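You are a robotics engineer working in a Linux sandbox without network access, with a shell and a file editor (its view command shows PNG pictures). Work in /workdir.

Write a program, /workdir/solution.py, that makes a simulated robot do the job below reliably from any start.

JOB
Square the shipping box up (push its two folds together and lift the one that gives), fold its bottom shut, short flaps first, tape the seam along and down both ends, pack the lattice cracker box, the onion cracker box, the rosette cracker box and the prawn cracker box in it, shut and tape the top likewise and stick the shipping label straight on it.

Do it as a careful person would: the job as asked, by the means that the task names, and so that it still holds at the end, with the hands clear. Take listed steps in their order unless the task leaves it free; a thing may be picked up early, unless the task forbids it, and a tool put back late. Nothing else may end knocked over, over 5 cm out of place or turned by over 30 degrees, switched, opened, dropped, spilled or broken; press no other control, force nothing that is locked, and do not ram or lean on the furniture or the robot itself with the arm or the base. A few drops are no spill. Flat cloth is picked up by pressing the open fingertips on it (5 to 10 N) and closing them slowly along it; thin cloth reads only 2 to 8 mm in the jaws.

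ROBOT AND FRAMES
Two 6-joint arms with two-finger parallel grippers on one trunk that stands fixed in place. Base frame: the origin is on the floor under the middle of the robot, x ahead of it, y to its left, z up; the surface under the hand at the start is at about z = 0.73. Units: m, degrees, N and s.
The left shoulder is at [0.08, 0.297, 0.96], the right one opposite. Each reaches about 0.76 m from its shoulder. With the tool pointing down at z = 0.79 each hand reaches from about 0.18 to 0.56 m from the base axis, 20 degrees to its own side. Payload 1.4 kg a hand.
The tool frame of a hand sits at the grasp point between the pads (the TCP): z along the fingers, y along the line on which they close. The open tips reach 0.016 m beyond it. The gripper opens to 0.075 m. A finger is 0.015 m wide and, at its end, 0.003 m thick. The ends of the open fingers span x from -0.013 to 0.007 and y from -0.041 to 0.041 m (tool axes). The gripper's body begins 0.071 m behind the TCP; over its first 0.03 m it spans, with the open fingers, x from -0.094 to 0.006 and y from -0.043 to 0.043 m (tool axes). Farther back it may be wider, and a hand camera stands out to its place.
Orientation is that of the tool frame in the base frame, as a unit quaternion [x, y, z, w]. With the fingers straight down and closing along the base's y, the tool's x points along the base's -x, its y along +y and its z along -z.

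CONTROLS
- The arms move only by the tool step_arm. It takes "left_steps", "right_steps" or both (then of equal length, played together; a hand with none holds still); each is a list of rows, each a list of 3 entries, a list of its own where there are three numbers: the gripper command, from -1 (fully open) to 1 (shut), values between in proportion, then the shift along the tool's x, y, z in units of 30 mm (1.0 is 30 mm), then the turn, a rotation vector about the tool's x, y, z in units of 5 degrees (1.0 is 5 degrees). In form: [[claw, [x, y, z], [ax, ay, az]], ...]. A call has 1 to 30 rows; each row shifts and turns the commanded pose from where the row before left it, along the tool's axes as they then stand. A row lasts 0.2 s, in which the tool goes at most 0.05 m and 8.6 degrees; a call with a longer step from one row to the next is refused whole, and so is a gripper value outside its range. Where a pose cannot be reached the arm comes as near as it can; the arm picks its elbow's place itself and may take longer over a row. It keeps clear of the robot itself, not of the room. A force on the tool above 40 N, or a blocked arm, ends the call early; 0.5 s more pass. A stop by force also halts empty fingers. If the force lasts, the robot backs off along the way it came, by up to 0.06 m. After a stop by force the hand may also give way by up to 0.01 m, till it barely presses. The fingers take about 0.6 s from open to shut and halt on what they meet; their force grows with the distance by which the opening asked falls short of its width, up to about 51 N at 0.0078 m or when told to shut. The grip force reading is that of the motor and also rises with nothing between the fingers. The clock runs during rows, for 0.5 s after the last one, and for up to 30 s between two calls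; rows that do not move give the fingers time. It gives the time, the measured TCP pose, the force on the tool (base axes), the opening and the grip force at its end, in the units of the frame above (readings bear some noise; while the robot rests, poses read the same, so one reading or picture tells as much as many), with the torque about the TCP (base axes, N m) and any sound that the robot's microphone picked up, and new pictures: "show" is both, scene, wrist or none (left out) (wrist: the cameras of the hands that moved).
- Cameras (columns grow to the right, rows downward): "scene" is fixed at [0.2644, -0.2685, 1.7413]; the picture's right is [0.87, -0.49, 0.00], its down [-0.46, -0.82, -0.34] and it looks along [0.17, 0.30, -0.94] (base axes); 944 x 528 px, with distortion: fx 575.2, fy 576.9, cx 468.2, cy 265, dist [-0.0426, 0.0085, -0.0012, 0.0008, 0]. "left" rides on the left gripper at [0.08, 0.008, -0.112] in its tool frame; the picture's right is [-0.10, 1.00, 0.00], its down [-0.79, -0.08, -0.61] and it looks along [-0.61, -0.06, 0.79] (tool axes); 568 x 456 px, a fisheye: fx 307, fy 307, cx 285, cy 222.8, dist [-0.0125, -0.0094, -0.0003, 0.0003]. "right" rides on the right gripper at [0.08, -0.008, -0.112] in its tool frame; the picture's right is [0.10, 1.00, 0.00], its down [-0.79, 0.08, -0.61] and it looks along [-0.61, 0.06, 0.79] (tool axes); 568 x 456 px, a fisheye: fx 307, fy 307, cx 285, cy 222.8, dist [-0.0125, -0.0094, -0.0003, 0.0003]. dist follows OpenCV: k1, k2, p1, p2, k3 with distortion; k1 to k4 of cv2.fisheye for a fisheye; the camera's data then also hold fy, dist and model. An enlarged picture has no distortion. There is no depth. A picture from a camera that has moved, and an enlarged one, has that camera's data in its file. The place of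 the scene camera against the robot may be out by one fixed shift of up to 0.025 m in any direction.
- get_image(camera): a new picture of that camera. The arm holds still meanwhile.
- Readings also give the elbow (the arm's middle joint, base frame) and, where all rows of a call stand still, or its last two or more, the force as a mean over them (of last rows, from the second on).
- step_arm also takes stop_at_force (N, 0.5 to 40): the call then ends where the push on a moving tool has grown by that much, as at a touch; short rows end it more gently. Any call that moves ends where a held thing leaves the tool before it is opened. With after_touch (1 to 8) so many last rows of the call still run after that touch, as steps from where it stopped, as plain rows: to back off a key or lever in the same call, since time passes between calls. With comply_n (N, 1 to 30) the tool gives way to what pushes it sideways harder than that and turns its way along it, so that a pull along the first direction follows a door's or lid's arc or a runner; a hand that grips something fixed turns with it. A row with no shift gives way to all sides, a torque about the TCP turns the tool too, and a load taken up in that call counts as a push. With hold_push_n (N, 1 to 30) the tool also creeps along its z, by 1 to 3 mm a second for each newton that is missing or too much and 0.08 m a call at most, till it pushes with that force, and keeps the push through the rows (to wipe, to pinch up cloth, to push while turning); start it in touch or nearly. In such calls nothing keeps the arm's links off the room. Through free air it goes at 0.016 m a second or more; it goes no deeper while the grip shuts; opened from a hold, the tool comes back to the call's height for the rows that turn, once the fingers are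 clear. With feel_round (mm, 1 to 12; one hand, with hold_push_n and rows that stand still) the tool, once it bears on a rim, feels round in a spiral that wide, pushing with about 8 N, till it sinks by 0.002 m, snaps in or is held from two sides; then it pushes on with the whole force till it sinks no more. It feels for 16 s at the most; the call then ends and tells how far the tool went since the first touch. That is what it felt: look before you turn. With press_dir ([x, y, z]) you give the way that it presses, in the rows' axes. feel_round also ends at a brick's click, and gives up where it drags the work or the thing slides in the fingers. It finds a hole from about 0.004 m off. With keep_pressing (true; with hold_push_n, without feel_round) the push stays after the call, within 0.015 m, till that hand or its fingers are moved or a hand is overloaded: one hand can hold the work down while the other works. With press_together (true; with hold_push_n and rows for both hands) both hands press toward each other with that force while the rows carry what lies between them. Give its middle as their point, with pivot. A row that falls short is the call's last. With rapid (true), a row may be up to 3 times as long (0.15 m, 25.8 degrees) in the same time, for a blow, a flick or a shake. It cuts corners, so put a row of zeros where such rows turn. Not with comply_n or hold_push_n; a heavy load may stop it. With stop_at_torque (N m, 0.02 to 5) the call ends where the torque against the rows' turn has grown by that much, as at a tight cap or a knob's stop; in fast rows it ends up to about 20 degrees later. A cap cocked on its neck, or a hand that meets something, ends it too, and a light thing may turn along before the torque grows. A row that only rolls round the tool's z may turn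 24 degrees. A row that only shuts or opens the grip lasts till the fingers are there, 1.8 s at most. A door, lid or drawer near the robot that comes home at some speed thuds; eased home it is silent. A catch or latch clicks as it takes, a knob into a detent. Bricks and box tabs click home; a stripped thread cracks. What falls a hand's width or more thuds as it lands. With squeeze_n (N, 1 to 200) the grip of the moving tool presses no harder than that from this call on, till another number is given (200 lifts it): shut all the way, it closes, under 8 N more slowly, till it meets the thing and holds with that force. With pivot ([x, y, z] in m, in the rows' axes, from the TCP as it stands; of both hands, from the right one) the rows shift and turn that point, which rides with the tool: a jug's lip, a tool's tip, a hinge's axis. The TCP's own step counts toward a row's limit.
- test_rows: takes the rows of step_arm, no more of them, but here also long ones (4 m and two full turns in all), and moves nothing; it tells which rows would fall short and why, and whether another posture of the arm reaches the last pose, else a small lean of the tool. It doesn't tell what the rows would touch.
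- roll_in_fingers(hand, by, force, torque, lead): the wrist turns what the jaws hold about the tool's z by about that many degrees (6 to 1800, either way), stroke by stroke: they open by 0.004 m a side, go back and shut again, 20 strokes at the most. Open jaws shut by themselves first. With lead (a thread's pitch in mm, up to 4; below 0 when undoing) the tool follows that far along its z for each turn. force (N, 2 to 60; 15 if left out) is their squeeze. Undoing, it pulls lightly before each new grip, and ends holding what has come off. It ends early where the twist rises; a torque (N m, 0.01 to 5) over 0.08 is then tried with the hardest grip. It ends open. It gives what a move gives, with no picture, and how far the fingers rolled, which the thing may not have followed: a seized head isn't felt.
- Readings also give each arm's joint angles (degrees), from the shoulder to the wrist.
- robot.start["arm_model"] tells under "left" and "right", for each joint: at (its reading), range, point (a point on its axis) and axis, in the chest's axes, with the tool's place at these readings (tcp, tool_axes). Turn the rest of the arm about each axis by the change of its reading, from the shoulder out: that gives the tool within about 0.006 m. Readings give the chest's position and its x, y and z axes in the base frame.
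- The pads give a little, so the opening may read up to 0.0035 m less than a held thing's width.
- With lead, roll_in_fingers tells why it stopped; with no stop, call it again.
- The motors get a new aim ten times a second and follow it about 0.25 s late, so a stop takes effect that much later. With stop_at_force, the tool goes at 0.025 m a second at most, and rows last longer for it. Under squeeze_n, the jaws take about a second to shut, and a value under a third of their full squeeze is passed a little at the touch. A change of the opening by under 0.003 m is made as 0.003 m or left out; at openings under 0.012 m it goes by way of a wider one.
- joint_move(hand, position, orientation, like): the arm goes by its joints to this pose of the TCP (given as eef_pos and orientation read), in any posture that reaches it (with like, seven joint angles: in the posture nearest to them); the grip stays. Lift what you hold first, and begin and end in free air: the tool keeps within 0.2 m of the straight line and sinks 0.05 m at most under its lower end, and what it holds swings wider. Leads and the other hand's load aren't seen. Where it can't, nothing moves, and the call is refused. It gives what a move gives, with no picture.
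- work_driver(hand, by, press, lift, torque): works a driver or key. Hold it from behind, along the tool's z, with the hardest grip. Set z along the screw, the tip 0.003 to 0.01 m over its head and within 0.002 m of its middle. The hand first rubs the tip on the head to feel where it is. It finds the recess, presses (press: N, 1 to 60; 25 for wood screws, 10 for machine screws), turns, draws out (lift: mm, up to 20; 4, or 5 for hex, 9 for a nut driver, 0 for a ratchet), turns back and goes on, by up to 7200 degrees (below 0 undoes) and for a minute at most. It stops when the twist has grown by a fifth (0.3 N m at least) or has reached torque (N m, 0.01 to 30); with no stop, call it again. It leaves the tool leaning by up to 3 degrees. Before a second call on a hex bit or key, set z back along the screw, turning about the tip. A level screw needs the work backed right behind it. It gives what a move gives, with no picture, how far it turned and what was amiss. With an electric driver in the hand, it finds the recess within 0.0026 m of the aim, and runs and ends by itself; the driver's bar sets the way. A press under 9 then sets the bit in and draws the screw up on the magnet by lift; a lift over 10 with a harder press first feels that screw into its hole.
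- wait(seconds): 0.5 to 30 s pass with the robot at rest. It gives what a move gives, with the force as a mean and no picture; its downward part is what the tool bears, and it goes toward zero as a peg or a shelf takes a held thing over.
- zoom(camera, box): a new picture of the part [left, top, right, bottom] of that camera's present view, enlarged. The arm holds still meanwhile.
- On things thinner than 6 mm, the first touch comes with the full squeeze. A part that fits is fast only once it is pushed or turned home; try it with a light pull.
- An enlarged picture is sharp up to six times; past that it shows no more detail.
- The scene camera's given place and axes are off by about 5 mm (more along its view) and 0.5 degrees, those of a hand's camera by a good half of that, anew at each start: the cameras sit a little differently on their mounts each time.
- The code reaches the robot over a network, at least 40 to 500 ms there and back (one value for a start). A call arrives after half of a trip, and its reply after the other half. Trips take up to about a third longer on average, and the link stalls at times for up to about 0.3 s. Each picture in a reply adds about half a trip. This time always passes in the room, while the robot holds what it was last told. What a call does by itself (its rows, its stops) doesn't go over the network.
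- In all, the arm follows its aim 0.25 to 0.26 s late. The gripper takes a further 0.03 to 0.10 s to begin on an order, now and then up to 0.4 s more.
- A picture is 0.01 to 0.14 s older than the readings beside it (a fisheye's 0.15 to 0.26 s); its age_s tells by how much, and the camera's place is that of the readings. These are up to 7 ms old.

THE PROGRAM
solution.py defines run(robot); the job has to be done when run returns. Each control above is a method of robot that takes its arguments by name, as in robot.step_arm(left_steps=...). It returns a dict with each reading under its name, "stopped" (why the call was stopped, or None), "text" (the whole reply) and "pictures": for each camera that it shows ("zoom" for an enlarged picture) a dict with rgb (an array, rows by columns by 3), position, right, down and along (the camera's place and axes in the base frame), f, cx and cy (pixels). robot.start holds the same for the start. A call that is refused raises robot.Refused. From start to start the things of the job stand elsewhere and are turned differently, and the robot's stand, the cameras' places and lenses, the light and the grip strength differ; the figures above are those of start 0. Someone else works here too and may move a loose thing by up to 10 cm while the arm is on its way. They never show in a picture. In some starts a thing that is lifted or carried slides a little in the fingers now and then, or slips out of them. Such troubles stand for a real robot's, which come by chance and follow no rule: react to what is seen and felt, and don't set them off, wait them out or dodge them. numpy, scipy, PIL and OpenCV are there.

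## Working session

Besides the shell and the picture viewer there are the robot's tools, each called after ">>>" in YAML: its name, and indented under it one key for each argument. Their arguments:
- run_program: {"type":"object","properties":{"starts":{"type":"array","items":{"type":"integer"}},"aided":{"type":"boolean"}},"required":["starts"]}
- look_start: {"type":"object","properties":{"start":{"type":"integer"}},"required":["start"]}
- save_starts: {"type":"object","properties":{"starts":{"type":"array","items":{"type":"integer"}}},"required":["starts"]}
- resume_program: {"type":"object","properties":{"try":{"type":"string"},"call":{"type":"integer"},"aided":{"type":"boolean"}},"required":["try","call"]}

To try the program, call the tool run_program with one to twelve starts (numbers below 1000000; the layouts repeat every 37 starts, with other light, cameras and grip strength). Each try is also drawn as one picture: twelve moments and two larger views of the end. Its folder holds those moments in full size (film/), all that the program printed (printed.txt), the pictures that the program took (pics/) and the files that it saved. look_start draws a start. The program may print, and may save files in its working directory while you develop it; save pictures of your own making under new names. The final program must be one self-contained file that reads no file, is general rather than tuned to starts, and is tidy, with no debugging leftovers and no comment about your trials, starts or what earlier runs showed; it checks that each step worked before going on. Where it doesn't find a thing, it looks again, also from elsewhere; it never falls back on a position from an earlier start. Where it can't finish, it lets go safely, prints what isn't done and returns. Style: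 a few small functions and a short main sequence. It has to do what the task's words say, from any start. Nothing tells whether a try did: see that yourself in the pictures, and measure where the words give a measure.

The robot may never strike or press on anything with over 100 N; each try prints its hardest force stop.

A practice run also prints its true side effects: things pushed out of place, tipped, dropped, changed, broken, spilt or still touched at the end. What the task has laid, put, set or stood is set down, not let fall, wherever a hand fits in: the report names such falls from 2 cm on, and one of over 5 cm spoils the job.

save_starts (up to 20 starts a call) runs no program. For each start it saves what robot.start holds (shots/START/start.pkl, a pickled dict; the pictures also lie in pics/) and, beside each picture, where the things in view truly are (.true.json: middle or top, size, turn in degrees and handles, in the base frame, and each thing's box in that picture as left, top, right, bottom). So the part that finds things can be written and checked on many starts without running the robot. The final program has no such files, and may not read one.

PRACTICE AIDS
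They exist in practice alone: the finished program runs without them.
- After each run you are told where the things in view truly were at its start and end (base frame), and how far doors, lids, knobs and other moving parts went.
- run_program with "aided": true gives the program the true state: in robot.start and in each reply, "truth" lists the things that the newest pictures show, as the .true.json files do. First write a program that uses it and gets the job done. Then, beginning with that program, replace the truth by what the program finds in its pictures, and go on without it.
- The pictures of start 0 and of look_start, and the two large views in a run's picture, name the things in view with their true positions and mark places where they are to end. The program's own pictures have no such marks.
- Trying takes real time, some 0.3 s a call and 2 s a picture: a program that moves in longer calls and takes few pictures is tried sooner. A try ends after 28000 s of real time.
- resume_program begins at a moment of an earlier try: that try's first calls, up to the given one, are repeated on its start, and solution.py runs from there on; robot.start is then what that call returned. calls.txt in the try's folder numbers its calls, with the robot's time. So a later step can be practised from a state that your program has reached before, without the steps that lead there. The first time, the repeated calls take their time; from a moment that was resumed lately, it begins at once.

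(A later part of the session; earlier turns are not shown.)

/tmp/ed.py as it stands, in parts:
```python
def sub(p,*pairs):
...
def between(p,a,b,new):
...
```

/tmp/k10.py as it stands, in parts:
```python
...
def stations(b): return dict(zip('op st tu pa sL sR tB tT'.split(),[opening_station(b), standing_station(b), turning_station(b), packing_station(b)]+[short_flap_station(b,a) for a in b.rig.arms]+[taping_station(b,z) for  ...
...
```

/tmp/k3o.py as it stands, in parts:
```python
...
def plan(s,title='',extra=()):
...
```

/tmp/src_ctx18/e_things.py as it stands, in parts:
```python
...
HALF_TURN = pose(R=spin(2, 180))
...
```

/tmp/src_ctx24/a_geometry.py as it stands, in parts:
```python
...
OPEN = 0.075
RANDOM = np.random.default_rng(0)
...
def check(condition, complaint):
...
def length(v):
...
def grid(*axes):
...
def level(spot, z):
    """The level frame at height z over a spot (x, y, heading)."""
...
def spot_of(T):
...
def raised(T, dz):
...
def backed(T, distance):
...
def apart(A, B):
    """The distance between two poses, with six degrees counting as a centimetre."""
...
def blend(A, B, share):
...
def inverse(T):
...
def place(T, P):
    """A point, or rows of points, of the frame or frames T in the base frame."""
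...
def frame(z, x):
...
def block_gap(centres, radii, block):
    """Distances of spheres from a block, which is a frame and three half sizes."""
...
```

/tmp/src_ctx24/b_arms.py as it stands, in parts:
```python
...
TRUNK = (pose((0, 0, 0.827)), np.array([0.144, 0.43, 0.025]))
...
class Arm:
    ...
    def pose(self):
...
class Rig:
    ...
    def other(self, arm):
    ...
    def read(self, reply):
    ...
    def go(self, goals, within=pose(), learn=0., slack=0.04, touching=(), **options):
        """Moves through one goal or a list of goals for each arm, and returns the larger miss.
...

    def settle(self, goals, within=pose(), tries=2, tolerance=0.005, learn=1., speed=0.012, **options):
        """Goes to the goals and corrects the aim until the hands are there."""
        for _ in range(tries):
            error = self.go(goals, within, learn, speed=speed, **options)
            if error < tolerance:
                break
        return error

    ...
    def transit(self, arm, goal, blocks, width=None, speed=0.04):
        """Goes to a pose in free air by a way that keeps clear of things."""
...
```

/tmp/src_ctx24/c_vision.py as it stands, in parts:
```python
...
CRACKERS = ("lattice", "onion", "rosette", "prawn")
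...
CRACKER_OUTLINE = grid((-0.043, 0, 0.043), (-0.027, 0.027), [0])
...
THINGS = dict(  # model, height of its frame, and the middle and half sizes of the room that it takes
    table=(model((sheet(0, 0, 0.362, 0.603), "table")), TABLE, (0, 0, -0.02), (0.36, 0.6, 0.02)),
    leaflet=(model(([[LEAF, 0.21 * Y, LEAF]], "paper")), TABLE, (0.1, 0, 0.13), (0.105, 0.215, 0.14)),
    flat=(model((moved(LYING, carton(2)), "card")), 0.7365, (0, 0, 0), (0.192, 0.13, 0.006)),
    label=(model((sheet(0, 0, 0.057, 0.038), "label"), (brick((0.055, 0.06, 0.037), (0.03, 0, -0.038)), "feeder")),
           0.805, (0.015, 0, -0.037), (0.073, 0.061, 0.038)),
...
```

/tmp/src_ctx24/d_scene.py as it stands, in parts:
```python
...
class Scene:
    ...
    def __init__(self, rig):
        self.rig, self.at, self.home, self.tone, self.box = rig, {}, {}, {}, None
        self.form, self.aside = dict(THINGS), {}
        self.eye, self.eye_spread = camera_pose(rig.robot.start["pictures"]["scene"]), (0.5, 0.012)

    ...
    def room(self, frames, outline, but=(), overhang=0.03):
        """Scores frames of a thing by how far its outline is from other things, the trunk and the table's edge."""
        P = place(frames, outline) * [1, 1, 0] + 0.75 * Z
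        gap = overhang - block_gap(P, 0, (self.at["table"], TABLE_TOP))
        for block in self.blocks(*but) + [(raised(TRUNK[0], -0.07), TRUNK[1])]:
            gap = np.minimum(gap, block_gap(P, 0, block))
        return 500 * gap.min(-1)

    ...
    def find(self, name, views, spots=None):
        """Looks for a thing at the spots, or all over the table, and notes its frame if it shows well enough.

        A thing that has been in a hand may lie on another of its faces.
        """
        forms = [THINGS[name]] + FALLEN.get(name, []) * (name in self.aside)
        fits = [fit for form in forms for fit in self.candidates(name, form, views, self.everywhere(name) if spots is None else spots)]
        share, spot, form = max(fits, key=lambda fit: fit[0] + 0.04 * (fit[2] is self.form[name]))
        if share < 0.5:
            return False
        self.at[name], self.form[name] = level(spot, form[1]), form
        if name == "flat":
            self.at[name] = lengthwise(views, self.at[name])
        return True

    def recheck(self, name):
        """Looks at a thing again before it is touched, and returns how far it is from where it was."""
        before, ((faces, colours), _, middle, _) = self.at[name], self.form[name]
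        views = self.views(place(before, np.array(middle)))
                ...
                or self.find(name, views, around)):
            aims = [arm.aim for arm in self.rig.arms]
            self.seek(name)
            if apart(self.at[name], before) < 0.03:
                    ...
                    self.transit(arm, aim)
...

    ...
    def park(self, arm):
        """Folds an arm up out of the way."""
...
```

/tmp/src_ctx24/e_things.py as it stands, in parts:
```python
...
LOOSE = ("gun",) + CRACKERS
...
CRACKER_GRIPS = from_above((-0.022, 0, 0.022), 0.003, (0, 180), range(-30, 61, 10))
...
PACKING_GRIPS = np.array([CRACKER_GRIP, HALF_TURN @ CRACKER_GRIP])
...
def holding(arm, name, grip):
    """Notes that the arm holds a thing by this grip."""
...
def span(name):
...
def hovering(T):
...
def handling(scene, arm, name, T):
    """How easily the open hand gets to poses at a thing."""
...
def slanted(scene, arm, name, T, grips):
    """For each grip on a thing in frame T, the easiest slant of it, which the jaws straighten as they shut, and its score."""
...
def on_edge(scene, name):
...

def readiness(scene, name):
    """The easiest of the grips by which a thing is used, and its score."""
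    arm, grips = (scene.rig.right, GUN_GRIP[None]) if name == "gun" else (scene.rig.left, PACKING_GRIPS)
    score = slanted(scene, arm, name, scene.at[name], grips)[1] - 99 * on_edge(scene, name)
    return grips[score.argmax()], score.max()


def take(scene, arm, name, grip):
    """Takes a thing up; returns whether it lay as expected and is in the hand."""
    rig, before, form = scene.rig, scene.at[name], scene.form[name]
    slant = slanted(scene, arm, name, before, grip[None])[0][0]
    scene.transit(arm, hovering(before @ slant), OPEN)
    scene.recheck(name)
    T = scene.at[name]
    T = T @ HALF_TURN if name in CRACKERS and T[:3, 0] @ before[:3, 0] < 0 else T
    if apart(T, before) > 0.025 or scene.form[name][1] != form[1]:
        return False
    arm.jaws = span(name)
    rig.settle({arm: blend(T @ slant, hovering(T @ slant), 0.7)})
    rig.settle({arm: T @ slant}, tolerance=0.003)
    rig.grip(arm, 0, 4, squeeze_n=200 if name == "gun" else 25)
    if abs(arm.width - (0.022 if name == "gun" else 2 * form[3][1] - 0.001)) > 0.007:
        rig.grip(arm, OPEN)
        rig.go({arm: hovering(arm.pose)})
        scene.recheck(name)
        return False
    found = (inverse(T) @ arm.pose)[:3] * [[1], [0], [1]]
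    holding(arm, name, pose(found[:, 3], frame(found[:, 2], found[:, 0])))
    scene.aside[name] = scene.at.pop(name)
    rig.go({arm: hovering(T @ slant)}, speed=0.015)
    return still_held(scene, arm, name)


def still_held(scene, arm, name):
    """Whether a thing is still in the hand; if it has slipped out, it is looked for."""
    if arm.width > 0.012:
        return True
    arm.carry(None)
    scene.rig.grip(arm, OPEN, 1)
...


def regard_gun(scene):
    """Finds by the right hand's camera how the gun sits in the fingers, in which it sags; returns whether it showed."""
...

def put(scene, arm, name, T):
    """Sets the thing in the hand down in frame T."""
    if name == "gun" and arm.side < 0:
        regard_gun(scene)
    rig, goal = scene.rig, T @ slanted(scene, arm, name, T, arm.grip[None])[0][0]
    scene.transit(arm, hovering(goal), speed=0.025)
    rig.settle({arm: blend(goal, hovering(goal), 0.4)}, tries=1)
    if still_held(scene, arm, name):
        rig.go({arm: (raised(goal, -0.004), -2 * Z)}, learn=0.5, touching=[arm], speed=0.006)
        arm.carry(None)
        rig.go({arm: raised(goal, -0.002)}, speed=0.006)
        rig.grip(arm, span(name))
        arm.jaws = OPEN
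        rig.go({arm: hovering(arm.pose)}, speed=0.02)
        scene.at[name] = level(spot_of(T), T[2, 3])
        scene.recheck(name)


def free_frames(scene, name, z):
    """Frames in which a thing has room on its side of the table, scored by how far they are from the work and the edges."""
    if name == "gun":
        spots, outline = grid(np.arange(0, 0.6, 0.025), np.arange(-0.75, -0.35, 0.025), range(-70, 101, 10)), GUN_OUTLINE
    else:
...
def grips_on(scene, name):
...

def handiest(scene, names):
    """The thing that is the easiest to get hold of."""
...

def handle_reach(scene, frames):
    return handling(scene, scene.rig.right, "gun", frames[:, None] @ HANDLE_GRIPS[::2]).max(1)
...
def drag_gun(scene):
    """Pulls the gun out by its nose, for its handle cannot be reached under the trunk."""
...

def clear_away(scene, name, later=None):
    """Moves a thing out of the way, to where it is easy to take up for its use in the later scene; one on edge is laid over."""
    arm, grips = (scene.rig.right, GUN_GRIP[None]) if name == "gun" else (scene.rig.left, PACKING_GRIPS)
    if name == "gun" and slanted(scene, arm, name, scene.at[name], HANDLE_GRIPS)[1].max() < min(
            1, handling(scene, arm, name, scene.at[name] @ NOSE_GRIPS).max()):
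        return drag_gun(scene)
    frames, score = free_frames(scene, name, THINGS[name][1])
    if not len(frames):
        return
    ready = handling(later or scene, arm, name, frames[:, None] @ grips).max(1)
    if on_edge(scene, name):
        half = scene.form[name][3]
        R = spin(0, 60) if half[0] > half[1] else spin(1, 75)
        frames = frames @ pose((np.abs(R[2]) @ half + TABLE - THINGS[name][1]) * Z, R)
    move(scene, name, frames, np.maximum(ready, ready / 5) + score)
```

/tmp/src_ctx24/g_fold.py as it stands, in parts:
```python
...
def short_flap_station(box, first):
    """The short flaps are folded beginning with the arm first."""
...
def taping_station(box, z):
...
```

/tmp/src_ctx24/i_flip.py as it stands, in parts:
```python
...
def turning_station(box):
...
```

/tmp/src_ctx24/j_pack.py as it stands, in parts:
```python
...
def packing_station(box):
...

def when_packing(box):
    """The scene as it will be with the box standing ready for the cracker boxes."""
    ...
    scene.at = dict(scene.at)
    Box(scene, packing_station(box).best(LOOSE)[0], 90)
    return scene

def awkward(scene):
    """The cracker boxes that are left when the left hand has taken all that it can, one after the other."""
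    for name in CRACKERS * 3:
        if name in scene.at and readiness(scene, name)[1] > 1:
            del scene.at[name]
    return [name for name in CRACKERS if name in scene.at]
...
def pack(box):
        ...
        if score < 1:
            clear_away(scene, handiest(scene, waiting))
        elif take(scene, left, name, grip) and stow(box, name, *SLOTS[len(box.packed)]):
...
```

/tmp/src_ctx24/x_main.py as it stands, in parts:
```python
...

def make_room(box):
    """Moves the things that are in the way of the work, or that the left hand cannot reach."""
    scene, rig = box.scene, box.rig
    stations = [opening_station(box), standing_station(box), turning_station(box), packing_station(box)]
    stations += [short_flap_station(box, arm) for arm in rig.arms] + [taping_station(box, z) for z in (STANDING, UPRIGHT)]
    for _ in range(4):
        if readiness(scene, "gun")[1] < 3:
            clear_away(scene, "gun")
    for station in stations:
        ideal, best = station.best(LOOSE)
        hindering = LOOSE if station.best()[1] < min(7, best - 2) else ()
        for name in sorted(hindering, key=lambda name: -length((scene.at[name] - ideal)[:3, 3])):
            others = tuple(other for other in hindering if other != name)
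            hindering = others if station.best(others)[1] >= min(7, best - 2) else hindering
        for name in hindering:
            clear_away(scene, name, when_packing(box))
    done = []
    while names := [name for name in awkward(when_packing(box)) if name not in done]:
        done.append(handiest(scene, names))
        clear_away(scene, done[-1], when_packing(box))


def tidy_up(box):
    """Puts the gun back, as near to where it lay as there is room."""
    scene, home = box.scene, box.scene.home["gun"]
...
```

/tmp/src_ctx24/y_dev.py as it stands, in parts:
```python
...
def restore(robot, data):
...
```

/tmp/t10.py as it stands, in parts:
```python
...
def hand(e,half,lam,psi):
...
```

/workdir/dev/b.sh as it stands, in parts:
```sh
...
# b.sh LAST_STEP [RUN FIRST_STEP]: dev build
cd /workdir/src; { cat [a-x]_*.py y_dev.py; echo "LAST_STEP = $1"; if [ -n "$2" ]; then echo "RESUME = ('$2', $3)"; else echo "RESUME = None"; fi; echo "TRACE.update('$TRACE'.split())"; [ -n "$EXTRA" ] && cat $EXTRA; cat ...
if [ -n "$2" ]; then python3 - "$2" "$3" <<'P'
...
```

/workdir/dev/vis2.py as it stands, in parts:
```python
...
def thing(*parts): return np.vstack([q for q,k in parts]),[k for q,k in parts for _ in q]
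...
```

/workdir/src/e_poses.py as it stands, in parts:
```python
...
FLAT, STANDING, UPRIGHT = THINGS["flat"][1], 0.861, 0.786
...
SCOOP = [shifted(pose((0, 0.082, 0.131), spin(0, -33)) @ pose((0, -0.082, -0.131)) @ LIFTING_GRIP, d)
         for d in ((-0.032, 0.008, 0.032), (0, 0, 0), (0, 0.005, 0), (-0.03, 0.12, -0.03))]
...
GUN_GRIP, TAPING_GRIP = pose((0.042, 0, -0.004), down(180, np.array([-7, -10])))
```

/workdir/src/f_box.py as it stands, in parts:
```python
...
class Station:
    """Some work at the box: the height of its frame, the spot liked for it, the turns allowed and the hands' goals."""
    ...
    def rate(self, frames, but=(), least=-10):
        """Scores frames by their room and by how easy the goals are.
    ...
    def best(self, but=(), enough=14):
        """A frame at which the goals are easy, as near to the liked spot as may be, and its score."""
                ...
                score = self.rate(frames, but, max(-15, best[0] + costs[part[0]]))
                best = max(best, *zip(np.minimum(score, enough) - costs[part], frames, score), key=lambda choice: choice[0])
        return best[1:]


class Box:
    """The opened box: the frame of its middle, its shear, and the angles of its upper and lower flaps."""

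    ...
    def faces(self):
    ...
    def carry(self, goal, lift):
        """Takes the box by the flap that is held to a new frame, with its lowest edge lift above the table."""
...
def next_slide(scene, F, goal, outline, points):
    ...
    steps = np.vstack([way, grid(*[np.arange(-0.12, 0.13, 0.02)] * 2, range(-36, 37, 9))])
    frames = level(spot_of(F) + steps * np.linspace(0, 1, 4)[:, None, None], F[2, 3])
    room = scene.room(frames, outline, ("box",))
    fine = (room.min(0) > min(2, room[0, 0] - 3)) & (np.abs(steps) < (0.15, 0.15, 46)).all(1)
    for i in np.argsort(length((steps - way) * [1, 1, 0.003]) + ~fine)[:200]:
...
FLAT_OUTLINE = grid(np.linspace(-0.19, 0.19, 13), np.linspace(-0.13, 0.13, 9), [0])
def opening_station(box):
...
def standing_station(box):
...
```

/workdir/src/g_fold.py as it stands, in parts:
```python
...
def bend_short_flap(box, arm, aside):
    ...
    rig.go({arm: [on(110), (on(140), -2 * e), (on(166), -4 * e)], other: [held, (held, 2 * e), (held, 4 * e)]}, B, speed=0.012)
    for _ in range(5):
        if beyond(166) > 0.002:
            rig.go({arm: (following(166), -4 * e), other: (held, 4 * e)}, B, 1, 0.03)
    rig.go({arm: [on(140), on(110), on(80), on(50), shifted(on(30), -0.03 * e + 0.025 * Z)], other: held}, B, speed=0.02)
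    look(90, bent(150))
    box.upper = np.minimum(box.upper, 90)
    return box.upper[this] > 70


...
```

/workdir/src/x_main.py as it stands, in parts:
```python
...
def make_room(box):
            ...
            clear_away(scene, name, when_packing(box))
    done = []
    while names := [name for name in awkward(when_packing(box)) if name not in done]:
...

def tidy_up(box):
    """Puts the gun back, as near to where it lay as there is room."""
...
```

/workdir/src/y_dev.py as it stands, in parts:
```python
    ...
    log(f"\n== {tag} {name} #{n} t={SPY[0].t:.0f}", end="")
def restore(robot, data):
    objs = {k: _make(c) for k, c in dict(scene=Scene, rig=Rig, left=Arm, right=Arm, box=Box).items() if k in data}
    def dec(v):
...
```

View /workdir/pics/a.png

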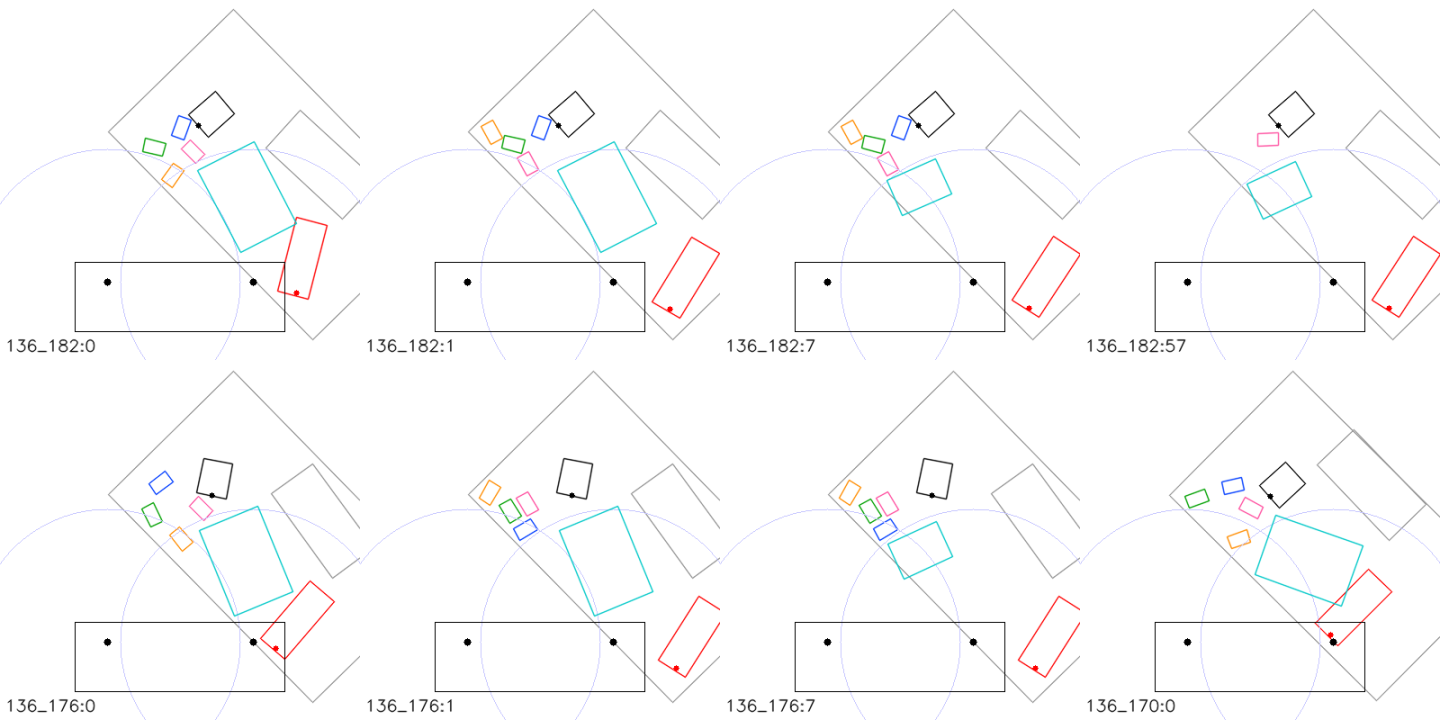

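```bash
cd /workdir; cat > /tmp/x.py <<'EOF'
exec(open('/tmp/ed.py').read())
sub('b_arms.py',('''    def settle(self, goals, within=pose(), tries=2, tolerance=0.005, learn=1., speed=0.012, **options):
        """Goes to the goals and corrects the aim until the hands are there."""
        for _ in range(tries):
            error = self.go(goals, within, learn, speed=speed, **options)
            if error < tolerance:
''','''    def settle(self, goals, within=pose(), tries=2, tolerance=0.005, learn=1., speed=0.012, blocked=1., **options):
        """Goes to the goals and corrects the aim until the hands are there, unless they miss by so much that they are blocked."""
        for _ in range(tries):
            error = self.go(goals, within, learn, speed=speed, **options)
            if not tolerance < error < blocked:
'''))
sub('d_scene.py',("        self.form, self.aside = dict(THINGS), {}\n","        self.form, self.aside, self.misses = dict(THINGS), {}, dict.fromkeys(THINGS, 0)\n"),
 ("A thing that has been in a hand may lie on another of its faces.","A thing that has been touched or lost may lie on another of its faces."),
 ("            aims = [arm.aim for arm in self.rig.arms]\n","            aims, self.aside[name] = [arm.aim for arm in self.rig.arms], before\n"),
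 ('''(raised(TRUNK[0], -0.07), TRUNK[1])]:''','''(raised(TRUNK[0], -0.07), TRUNK[1])] * ("trunk" not in but):'''))
sub('f_box.py',('''    frames = level(spot_of(F) + steps * np.linspace(0, 1, 4)[:, None, None], F[2, 3])
    room = scene.room(frames, outline, ("box",))
''','''    frames = level(spot_of(F) + steps * np.linspace(0, 1, 7)[:, None, None], F[2, 3])
    room, frames = scene.room(frames, outline, ("box", "trunk") if scene.box.lying else ("box",)), frames[::2]
'''))
between('e_things.py','def readiness(','def still_held(','''def readiness(scene, name):
    """The easiest of the grips by which a thing is used, and its score."""
    arm, grips = (scene.rig.right, GUN_GRIP[None]) if name == "gun" else (scene.rig.left, PACKING_GRIPS)
    score = slanted(scene, arm, name, scene.at[name], grips)[1] - 99 * on_edge(scene, name) - 2 * scene.misses[name]
    return grips[score.argmax()], score.max()


def take(scene, arm, name, grip):
    """Takes a thing up; returns whether it lay as expected and is in the hand."""
    rig, before, form = scene.rig, scene.at[name], scene.form[name]
    slant = slanted(scene, arm, name, before, grip[None])[0][0]
    above = blend(slant, hovering(slant), 0.7)
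    scene.transit(arm, before @ hovering(slant), OPEN)
    rig.settle({arm: above}, before, 1)
    scene.recheck(name)
    T = scene.at[name]
    T = T @ HALF_TURN if name in CRACKERS and T[:3, 0] @ before[:3, 0] < 0 else T
    if apart(T, before) > 0.025 or scene.form[name][1] != form[1]:
        return False
    arm.jaws, scene.aside[name] = span(name), T
    rig.settle({arm: above}, T, tolerance=0.003)
    if rig.settle({arm: slant}, T, tolerance=0.003, blocked=0.018) < 0.018:
        rig.grip(arm, 0, 4, squeeze_n=200 if name == "gun" else 25)
    if abs(arm.width - (0.022 if name == "gun" else 2 * form[3][1] - 0.001)) > 0.007:
        scene.misses[name] += 1
        rig.grip(arm, OPEN)
        rig.go({arm: hovering(arm.pose)})
        scene.recheck(name)
        return False
    found = (inverse(T) @ arm.pose)[:3] * [[1], [0], [1]]
    holding(arm, name, pose(found[:, 3], frame(found[:, 2], found[:, 0])))
    scene.misses[name] = 0
    del scene.at[name]
    rig.go({arm: hovering(T @ slant)}, speed=0.015)
    return still_held(scene, arm, name)


''')
between('e_things.py','def put(','def free_frames(','''def put(scene, arm, name, T):
    """Sets the thing in the hand down in frame T."""
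    if name == "gun" and arm.side < 0:
        regard_gun(scene)
    rig, goal = scene.rig, T @ (slanted(scene, arm, name, T, arm.grip[None])[0][0] if name == "gun" else arm.grip)
    scene.transit(arm, hovering(goal), speed=0.025)
    rig.settle({arm: blend(goal, hovering(goal), 0.4)}, tries=1)
    if still_held(scene, arm, name):
        rig.go({arm: (raised(goal, -0.004), -2 * Z)}, learn=0.5, touching=[arm], speed=0.006)
        arm.carry(None)
        rig.go({arm: raised(goal, -0.002)}, speed=0.006)
        rig.grip(arm, span(name) if name == "gun" else min(arm.width + 0.018, OPEN))
        if T[2, 2] < 0.9:
            rig.go({arm: backed(arm.pose, 0.045)}, speed=0.012)
        arm.jaws = OPEN
        rig.go({arm: hovering(arm.pose)}, speed=0.02)
        scene.at[name], scene.form[name] = level(spot_of(T), THINGS[name][1]), THINGS[name]
        scene.recheck(name)


''')
between('e_things.py','def handiest(','def handle_reach(','''def handiness(scene, name, arms):
    """The score of the easiest grip that one of the arms can get on a thing."""
    return max(slanted(scene, arm, name, scene.at[name], grips_on(scene, name))[1].max() for arm in arms)


def move(scene, name, frames, worth):
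    """Moves a thing to the one of the frames that is worth most and can be reached; after a miss, by another grip."""
    plans, family = [], grips_on(scene, name)
    for arm in scene.rig.arms:
        here = slanted(scene, arm, name, scene.at[name], family)[1] + min(scene.misses[name], 2) * RANDOM.normal(size=len(family))
        for k in np.argsort(-here)[:12]:
            if here[k] > max(here.max() - 4, -12):
                there = handling(scene, arm, name, frames @ family[k]) if len(frames) > 1 else slanted(scene, arm, name, frames, family[[k]])[1]
                score = 3 * (np.minimum(there, 5) + min(here[k], 5)) + here[k] / 3 + worth
                plans.append((score.max(), arm, frames[score.argmax()], family[k]))
    check(plans, "the %s is out of reach" % name)
    _, arm, T, grip = max(plans, key=lambda plan: plan[0])
    if name in CRACKERS:
        scene.park(scene.rig.other(arm))
    if take(scene, arm, name, grip):
        put(scene, arm, name, T)
    if name in CRACKERS and arm.side < 0:
        scene.park(arm)


''')
sub('j_pack.py',("def awkward(scene):","def stranded(scene):"),("readiness(scene, name)[1] > 1:\n            del","handiness(scene, name, [scene.rig.left]) > 2:\n            del"),
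 ("clear_away(scene, handiest(scene, waiting))","clear_away(scene, max(waiting, key=lambda name: handiness(scene, name, box.rig.arms) - scene.misses[name]))"))
between('x_main.py','    done = []','def tidy_up','''    for _ in range(5):
        scores = {name: handiness(scene, name, rig.arms) for name in stranded(when_packing(box))}
        if max(scores.values(), default=0) <= 0:
            break
        clear_away(scene, max(scores, key=scores.get), when_packing(box))


''')
sub('y_dev.py',("def restore(robot, data):","def restore(robot, data):\n    data['scene'].setdefault('misses', dict.fromkeys(THINGS, 0))"))
EOF
python3 /tmp/x.py; sed -i "s/s=objs\['scene'\]; s.form/s=objs['scene']; vars(s).setdefault('misses',dict.fromkeys(THINGS,0)); s.form/" /tmp/st.py; dev/b.sh 14; cat /tmp/m1.py; sed -n 90,100p src/y_dev.py
```

```text
exec(open('/tmp/k10.py').read().split("if __name__=='__main__':\n  ims")[0])
OUT=[]
def take(scene,arm,name,grip):
    OUT.append('%s:%s%.0f'%(arm.name[0],name[:3],slanted(scene,arm,name,scene.at[name],grip[None])[1][0])); holding(arm,name,grip); scene.aside[name]=scene.at.pop(name); return True
def put(scene,arm,name,T):
    OUT[-1]+='>%.0f(%.2f,%.2f)'%(slanted(scene,arm,name,T,arm.grip[None])[1][0],*T[:2,3]); scene.at[name]=T; arm.carry(None)
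def drag_gun(scene): OUT.append('drag'); scene.at['gun']=next_drag(scene)[0][-1]
def stow(*a): a[0].rig.left.carry(None); return True
Scene.park=Scene.watch=Box.look=lambda *a,**k:None
ims=[]
for n in sys.argv[1:]:
    b=getbox(n); OUT.clear(); t=time.time()
    try:
        make_room(b); t=time.time()-t
        sc=' '.join('%s%.0f'%(k,s) for k,st in stations(b).items() for s in [st.best()[1]] if s<8); OUT.append('|'+sc+'|')
        b.T=packing_station(b).best()[0]; b.shear=90; ims.append(plan(b.scene,n,[place(b.T,sq*[0.11,0.08,0])])); pack(b)
    except Trouble as e: OUT.append(str(e))
    print(n,'%.0fs'%t,*OUT,flush=True)
tile(ims,5,300)
def restore(robot, data):
    data['scene'].setdefault('misses', dict.fromkeys(THINGS, 0))
    objs = {k: _make(c) for k, c in dict(scene=Scene, rig=Rig, left=Arm, right=Arm, box=Box).items() if k in data}
    def dec(v):
        return objs[v[1:]] if isinstance(v, str) and v[:1] == "@" else type(v)(map(dec, v)) if isinstance(v, (tuple, list)) else v
    for k, o in objs.items(): vars(o).update({a: dec(v) for a, v in data[k].items()})
    objs["scene"].form = {n: THINGS[n] if n == "gun" else f for n, f in objs["scene"].form.items()}
    for k, d in (("box", dict(taped=RESUME[1] % 50 > 5, packed=list(CRACKERS) * (RESUME[1] % 50 > 7))), ("left", dict(holds=None, adrift=None)), ("right", dict(holds=None, adrift=None))):
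        for a, v in d.items(): vars(objs[k]).setdefault(a, v)
    for k in ("left", "right"): objs[k].folded = Arm(k, objs[k].side).folded
    objs["rig"].robot = Spy(robot); return objs["scene"]
```

```bash
cd /workdir; nproc; for g in "136_154 136_157 135_129" "135_132 136_170 135_134" "136_176 136_179" "136_182 136_184"; do python3 /tmp/m1.py $g > "/tmp/o_${g%% *}.txt" 2>&1 & done; wait; cat /tmp/o_136_154.txt /tmp/o_135_132.txt /tmp/o_136_176.txt /tmp/o_136_182.txt
```

```text
2
136_154 24s l:lat8>7(0.55,0.20) l:oni8>8(0.57,0.10) l:ros5>8(0.47,0.15) |op-4 tT4| l:ros8 l:oni8 l:lat8 l:pra6>8(0.55,0.20) l:pra8
136_157 10s drag r:gun8>8(0.05,-0.55) l:lat7>8(0.67,0.18) || l:lat8 l:oni8 l:ros8 l:pra4>8(0.67,0.23) l:pra8
135_129 13s drag r:gun8>8(0.03,-0.55) l:ros8>7(0.52,0.13) l:ros7>7(0.52,0.13) l:ros7>7(0.52,0.13) l:ros7>7(0.52,0.13) l:ros7>7(0.52,0.13) |tT7| l:pra7 l:oni6 l:ros8 l:lat-4>8(0.60,0.23) l:lat8
135_132 21s r:gun8>8(0.00,-0.65) l:lat8>8(0.57,0.08) l:ros8>5(0.67,0.10) r:pra4>8(0.47,0.08) l:pra8>7(0.50,0.10) |tT7| l:lat7 l:oni7 l:ros7 l:pra5
136_170 13s drag r:gun8>8(0.03,-0.55) l:lat8>8(0.57,0.18) r:ros7>8(0.62,0.05) l:ros7>7(0.62,0.10) || l:oni5 l:ros1 l:lat8 l:pra1>8(0.67,0.23) l:pra8
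135_134 17s drag l:ros5>6(0.65,0.13) l:lat8>8(0.50,0.05) l:lat8>8(0.50,0.05) l:lat8>8(0.50,0.05) l:lat8>8(0.50,0.05) l:lat8>8(0.50,0.05) |op2 tT8| l:lat8 l:oni6 l:pra8 l:ros8
136_176 21s drag r:gun8>8(0.00,-0.60) l:lat8>8(0.67,0.20) r:ros8>5(0.62,0.05) r:ros5>5(0.62,0.05) r:ros5>5(0.62,0.05) r:ros5>5(0.62,0.05) r:ros5>5(0.62,0.05) |pa6| l:lat8 l:oni1>8(0.67,0.20) l:oni8 l:pra0>8(0.67,0.20) l:pra8 l:ros-4>8(0.67,0.20) l:ros8
136_179 21s drag l:lat8>7(0.52,0.28) l:oni8>7(0.52,0.18) l:ros8>8(0.42,0.18) l:pra4>8(0.62,0.15) |op-4 tu8 tT-6| l:lat8 l:ros8 l:oni8 l:pra8
136_182 15s r:gun3>8(0.00,-0.57) l:lat8>7(0.67,0.20) r:ros8>8(0.55,0.05) l:ros8>8(0.55,0.05) |pa3| l:lat5 l:oni3>8(0.67,0.18) l:oni8 l:ros2>8(0.60,0.10) l:ros8 l:pra0>8(0.67,0.18) l:pra8
136_184 34s drag r:gun8>8(0.00,-0.60) l:lat8>8(0.60,0.25) l:ros8>8(0.55,0.18) l:pra8>7(0.47,0.13) l:lat8>8(0.60,0.25) l:oni7>8(0.65,0.15) l:oni8>8(0.65,0.15) l:oni8>8(0.65,0.15) l:oni8>8(0.65,0.15) l:oni8>8(0.65,0.15) |op1 tu1 tT-6| l:lat8 l:ros5 l:oni5 l:pra5
```

```bash
cd /workdir; cat > /tmp/x.py <<'EOF'
exec(open('/tmp/ed.py').read())
sub('e_things.py',('''def clear_away(scene, name, later=None):
    """Moves a thing out of the way, to where it is easy to take up for its use in the later scene; one on edge is laid over."""
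''','''def clear_away(scene, name, later=None, reserved=()):
    """Moves a thing out of the way and off the reserved blocks, to where it is easy to take up for its use in the later scene.

    A cracker box that stands on edge is laid over.
    """
'''),
('''    ready = handling(later or scene, arm, name, frames[:, None] @ grips).max(1)
''','''    ready = handling(later or scene, arm, name, frames[:, None] @ grips).max(1)
    if name in CRACKERS:
        score += 2 * np.minimum(handling(scene, arm, name, frames[:, None] @ CRACKER_GRIPS[::3]).max(1), 3)
        score += sum(200 * np.clip(block_gap(place(frames, CRACKER_OUTLINE) - 0.019 * Z, 0, block).min(1), -0.04, 0) for block in reserved)
'''),
('''    if name in CRACKERS:
        scene.park(scene.rig.other(arm))
''','''    if name in CRACKERS:
        if min(apart(T @ turn, scene.at[name]) for turn in (pose(), HALF_TURN)) < 0.03 and not scene.misses[name]:
            return
        scene.park(scene.rig.other(arm))
'''))
sub('j_pack.py',("def when_packing(box):","def when_packing(box, but=LOOSE):"),("packing_station(box).best(LOOSE)[0], 90)","packing_station(box).best(but)[0], 90)"))
sub('x_main.py',("    for station in stations:\n","    reserved = [(stations[0].best(LOOSE)[0], np.array([0.26, 0.14, 1]))]\n    for station in stations:\n"),
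 ("clear_away(scene, name, when_packing(box))","clear_away(scene, name, when_packing(box), reserved)"),
 ("stranded(when_packing(box))","stranded(when_packing(box, ()))"),
 ("key=scores.get), when_packing(box))","key=scores.get), when_packing(box), reserved)"))
EOF
python3 /tmp/x.py; dev/b.sh 14; cat > /tmp/dry.sh <<'EOF'
cd /workdir; python3 /tmp/m1.py 136_154 136_157 135_129 135_132 136_170 > /tmp/o1.txt 2>&1 & python3 /tmp/m1.py 135_134 136_176 136_179 136_182 136_184 > /tmp/o2.txt 2>&1; wait; cat /tmp/o1.txt /tmp/o2.txt | sed 's/drag //; s/r:gun[^ ]* //'
EOF
bash /tmp/dry.sh
```

```text
136_154 14s l:lat8>7(0.55,0.20) l:oni8>8(0.57,0.10) l:ros5>8(0.47,0.15) |op-4 tT4| l:ros8 l:oni8 l:lat8 l:pra6>8(0.55,0.20) l:pra8
136_157 5s l:lat7>8(0.67,0.18) || l:lat8 l:oni8 l:ros8 l:pra4>8(0.67,0.23) l:pra8
135_129 5s |tT7| l:oni8 l:pra7 l:ros4 l:lat3
135_132 9s l:lat8>8(0.57,0.08) l:ros8>5(0.50,0.10) l:pra3>5(0.67,0.10) |tT7| l:lat7 l:oni7 l:pra7 l:ros5
136_170 5s r:ros7>7(0.57,0.15) || l:lat7 l:ros6 l:oni5 l:pra1>8(0.67,0.23) l:pra8
135_134 12s l:ros5>6(0.65,0.13) |op2 tT8| l:oni5 l:pra8 l:ros8 l:lat8>8(0.60,0.18) l:lat8
136_176 7s l:lat8>8(0.67,0.20) r:ros8>5(0.62,0.05) l:ros5>5(0.52,0.05) |pa6| l:lat8 l:oni4 l:ros5 l:pra4>8(0.67,0.20) l:pra8
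136_179 13s l:lat8>7(0.52,0.28) l:oni8>7(0.52,0.18) l:ros8>8(0.42,0.18) l:pra4>7(0.65,0.10) |op-4 tu8 tT-6| l:lat8 l:ros8 l:oni8 l:pra8
136_182 4s l:ros-3>7(0.67,0.20) |pa3| l:ros5 l:lat3 l:oni3 l:pra4>8(0.67,0.18) l:pra8
136_184 13s l:lat8>8(0.60,0.25) l:ros8>8(0.55,0.18) l:pra8>7(0.47,0.13) |op1 tu1 tT-6| l:lat8 l:ros5 l:pra5 l:oni5
```

```bash
cd /workdir; cat > /tmp/x.py <<'EOF'
exec(open('/tmp/ed.py').read())
sub('e_things.py',("score = 3 * (np.minimum(there, 5) + min(here[k], 5)) + here[k] / 3 + worth","score = 3 * np.minimum(there, 5) + 5 * min(here[k], 3) + here[k] / 2 + worth"))
sub('f_box.py',('''                best = max(best, *zip(np.minimum(score, enough) - costs[part], frames, score), key=lambda choice: choice[0])
        return best[1:]
''','''                best = max(best, *zip(np.minimum(score, enough) - costs[part], frames, score), key=lambda choice: choice[0])
        if best[2] < 5:
            frames = level(spot_of(best[1]) + grid(*[np.linspace(-1, 1, 7)] * 3) * [0.012, 0.012, 4.5], self.z)
            return max(zip(frames, self.rate(frames, but, best[2] - 1)), key=lambda choice: choice[1])
        return best[1:]
'''))
EOF
python3 /tmp/x.py; dev/b.sh 14; bash /tmp/dry.sh
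```

```text
136_154 15s l:lat8>7(0.55,0.20) l:oni8>8(0.57,0.10) l:ros5>8(0.47,0.15) |op-1 tT4| l:ros8 l:oni8 l:lat8 l:pra6>8(0.55,0.20) l:pra8
136_157 5s l:lat7>8(0.67,0.18) || l:lat8 l:oni8 l:ros8 l:pra4>8(0.67,0.23) l:pra8
135_129 5s |tT7| l:oni8 l:pra7 l:ros4 l:lat3
135_132 9s l:lat8>8(0.57,0.08) l:ros8>5(0.50,0.10) l:pra3>5(0.67,0.10) |tT7| l:lat7 l:oni7 l:pra7 l:ros5
136_170 5s r:ros7>7(0.57,0.15) || l:lat7 l:ros6 l:oni5 l:pra1>8(0.67,0.23) l:pra8
135_134 13s l:ros5>6(0.65,0.13) |op2 tT8| l:oni5 l:pra8 l:ros8 l:lat8>8(0.60,0.18) l:lat8
136_176 8s l:lat8>8(0.67,0.20) r:ros8>5(0.62,0.05) l:ros5>5(0.52,0.05) |pa6| l:lat8 l:oni4 l:ros5 l:pra4>8(0.67,0.20) l:pra8
136_179 14s l:lat8>7(0.52,0.28) l:oni8>7(0.52,0.18) l:ros8>8(0.42,0.18) l:pra4>7(0.65,0.10) |op-4 tu8 tT-4| l:lat8 l:ros8 l:oni8 l:pra8
136_182 4s l:ros-3>7(0.67,0.20) |pa3| l:ros5 l:oni3 l:lat4>8(0.60,0.10) l:lat8 l:pra4>8(0.67,0.18) l:pra8
136_184 14s l:lat8>8(0.60,0.25) l:ros8>8(0.55,0.18) l:pra8>7(0.47,0.13) |op2 tu3 tT-3| l:lat8 l:ros5 l:pra5 l:oni5
```

```bash
cd /workdir; cat > /tmp/x.py <<'EOF'
exec(open('/tmp/ed.py').read())
between('e_things.py','def move(','def handle_reach(','''def move(scene, name, frames, worth, least=-12):
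    """Moves a thing to the one of the frames that is worth most, by grips that score at least this; returns whether it tried."""
    plans, family, misses = [], grips_on(scene, name), scene.misses[name]
    for arm in scene.rig.arms:
        here = slanted(scene, arm, name, scene.at[name], family)[1] + min(misses, 2) * RANDOM.normal(size=len(family))
        for k in np.argsort(-here)[:12]:
            if here[k] > max(here.max() - 4, least):
                there = handling(scene, arm, name, frames @ family[k]) if len(frames) > 1 else slanted(scene, arm, name, frames, family[[k]])[1]
                score = 3 * np.minimum(there, 5) + 5 * min(here[k], 3) + here[k] / 2 + worth
                plans += [(score.max(), arm, frames[score.argmax()], family[k])] * bool(there[score.argmax()] > least)
    if not plans:
        return False
    _, arm, T, grip = max(plans, key=lambda plan: plan[0])
    if name in CRACKERS:
        if min(apart(T @ turn, scene.at[name]) for turn in (pose(), HALF_TURN)) < 0.03 and not misses:
            return False
        scene.park(scene.rig.other(arm))
    if take(scene, arm, name, grip):
        put(scene, arm, name, T)
    if name in CRACKERS and arm.side < 0:
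        scene.park(arm)
    return True


''')
sub('e_things.py',("later=None, reserved=()):","later=None, reserved=(), least=-12):"),("    if not len(frames):\n        return\n","    if not len(frames):\n        return False\n"),
 ("    move(scene, name, frames, np.maximum(ready, ready / 5) + score)","    return move(scene, name, frames, np.maximum(ready, ready / 5) + score, least)"),
 ("    A cracker box that stands on edge is laid over.\n","    A cracker box that stands on edge is laid over. Returns whether a move was tried.\n"),
 ("        return drag_gun(scene)\n","        drag_gun(scene)\n        return True\n"))
between('x_main.py','def make_room(','def tidy_up','''def make_room(box):
    """Moves the things that are in the way of the work, or that the left hand cannot reach."""
    scene, rig = box.scene, box.rig
    stations = [opening_station(box), standing_station(box), turning_station(box), packing_station(box)]
    stations += [short_flap_station(box, arm) for arm in rig.arms] + [taping_station(box, z) for z in (STANDING, UPRIGHT)]
    reserved = [(stations[0].best(LOOSE)[0], np.array([0.26, 0.14, 1]))]

    def clear(name):
        return clear_away(scene, name, when_packing(box), reserved, 0)

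    for _ in range(4):
        if readiness(scene, "gun")[1] < 3:
            clear_away(scene, "gun")
    for station in stations:
        for name in station.hindrances():
            clear(name)
    for _ in range(5):
        names = sorted(stranded(when_packing(box, ())), key=lambda name: -handiness(scene, name, rig.arms))
        nearest = min(CRACKERS, key=lambda name: scene.at[name][0, 3])
        if not (names and any(clear(name) for name in names + [nearest])):
            break


''')
sub('f_box.py',('''        return best[1:]

''','''        return best[1:]

    def hindrances(self):
        """The fewest loose things that have to be moved for the work to be about as easy as without any."""
        ideal, best = self.best(LOOSE)
        names = LOOSE if self.best()[1] < min(7, best - 2) else ()
        for name in sorted(names, key=lambda name: -length((self.scene.at[name] - ideal)[:3, 3])):
            others = tuple(other for other in names if other != name)
            names = others if self.best(others)[1] >= min(7, best - 2) else names
        return names

'''))
EOF
python3 /tmp/x.py; grep -n "def hindrances" -B6 src/f_box.py | head -20; dev/b.sh 14; bash /tmp/dry.sh
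```

```text
48-                best = max(best, *zip(np.minimum(score, enough) - costs[part], frames, score), key=lambda choice: choice[0])
49-        if best[2] < 5:
50-            frames = level(spot_of(best[1]) + grid(*[np.linspace(-1, 1, 7)] * 3) * [0.012, 0.012, 4.5], self.z)
51-            return max(zip(frames, self.rate(frames, but, best[2] - 1)), key=lambda choice: choice[1])
52-        return best[1:]
53-
54:    def hindrances(self):
136_154 15s l:lat8>7(0.55,0.20) l:oni8>8(0.57,0.10) l:ros5>8(0.47,0.15) |op-1 tT4| l:ros8 l:oni8 l:lat8 l:pra6>8(0.55,0.20) l:pra8
136_157 5s l:lat7>8(0.67,0.18) || l:lat8 l:oni8 l:ros8 l:pra4>8(0.67,0.23) l:pra8
135_129 5s |tT7| l:oni8 l:pra7 l:ros4 l:lat3
135_132 10s l:lat8>8(0.57,0.08) l:ros8>5(0.50,0.10) l:pra3>5(0.67,0.10) |tT7| l:lat7 l:oni7 l:pra7 l:ros5
136_170 7s r:ros7>7(0.57,0.15) l:lat8>7(0.62,0.05) l:ros7>8(0.57,0.18) || l:ros8 l:oni5 l:lat2 l:pra1>8(0.67,0.23) l:pra8
135_134 13s l:ros5>6(0.65,0.13) |op2 tT8| l:oni5 l:pra8 l:ros8 l:lat8>8(0.60,0.18) l:lat8
136_176 8s l:lat8>8(0.67,0.20) r:ros8>5(0.62,0.05) l:ros5>5(0.52,0.05) |pa6| l:lat8 l:oni4 l:ros5 l:pra4>8(0.67,0.20) l:pra8
136_179 12s l:lat8>7(0.52,0.28) l:oni8>7(0.52,0.18) l:ros8>8(0.42,0.18) l:pra4>7(0.65,0.10) |op-4 tu8 tT-4| l:lat8 l:ros8 l:oni8 l:pra8
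136_182 5s l:lat8>7(0.67,0.20) r:ros8>8(0.55,0.05) l:ros8>8(0.55,0.05) |pa4| l:lat5 l:oni3>8(0.67,0.18) l:oni8 l:ros4 l:pra3>8(0.67,0.18) l:pra8
136_184 14s l:lat8>8(0.60,0.25) l:ros8>8(0.55,0.18) l:pra8>7(0.47,0.13) |op2 tu3 tT-3| l:lat8 l:ros5 l:pra5 l:oni5
```

```bash
cd /workdir; echo "MOST=2" > /tmp/ex2.py; EXTRA=/tmp/ex2.py dev/b.sh 14
```

```text
(no output)
```

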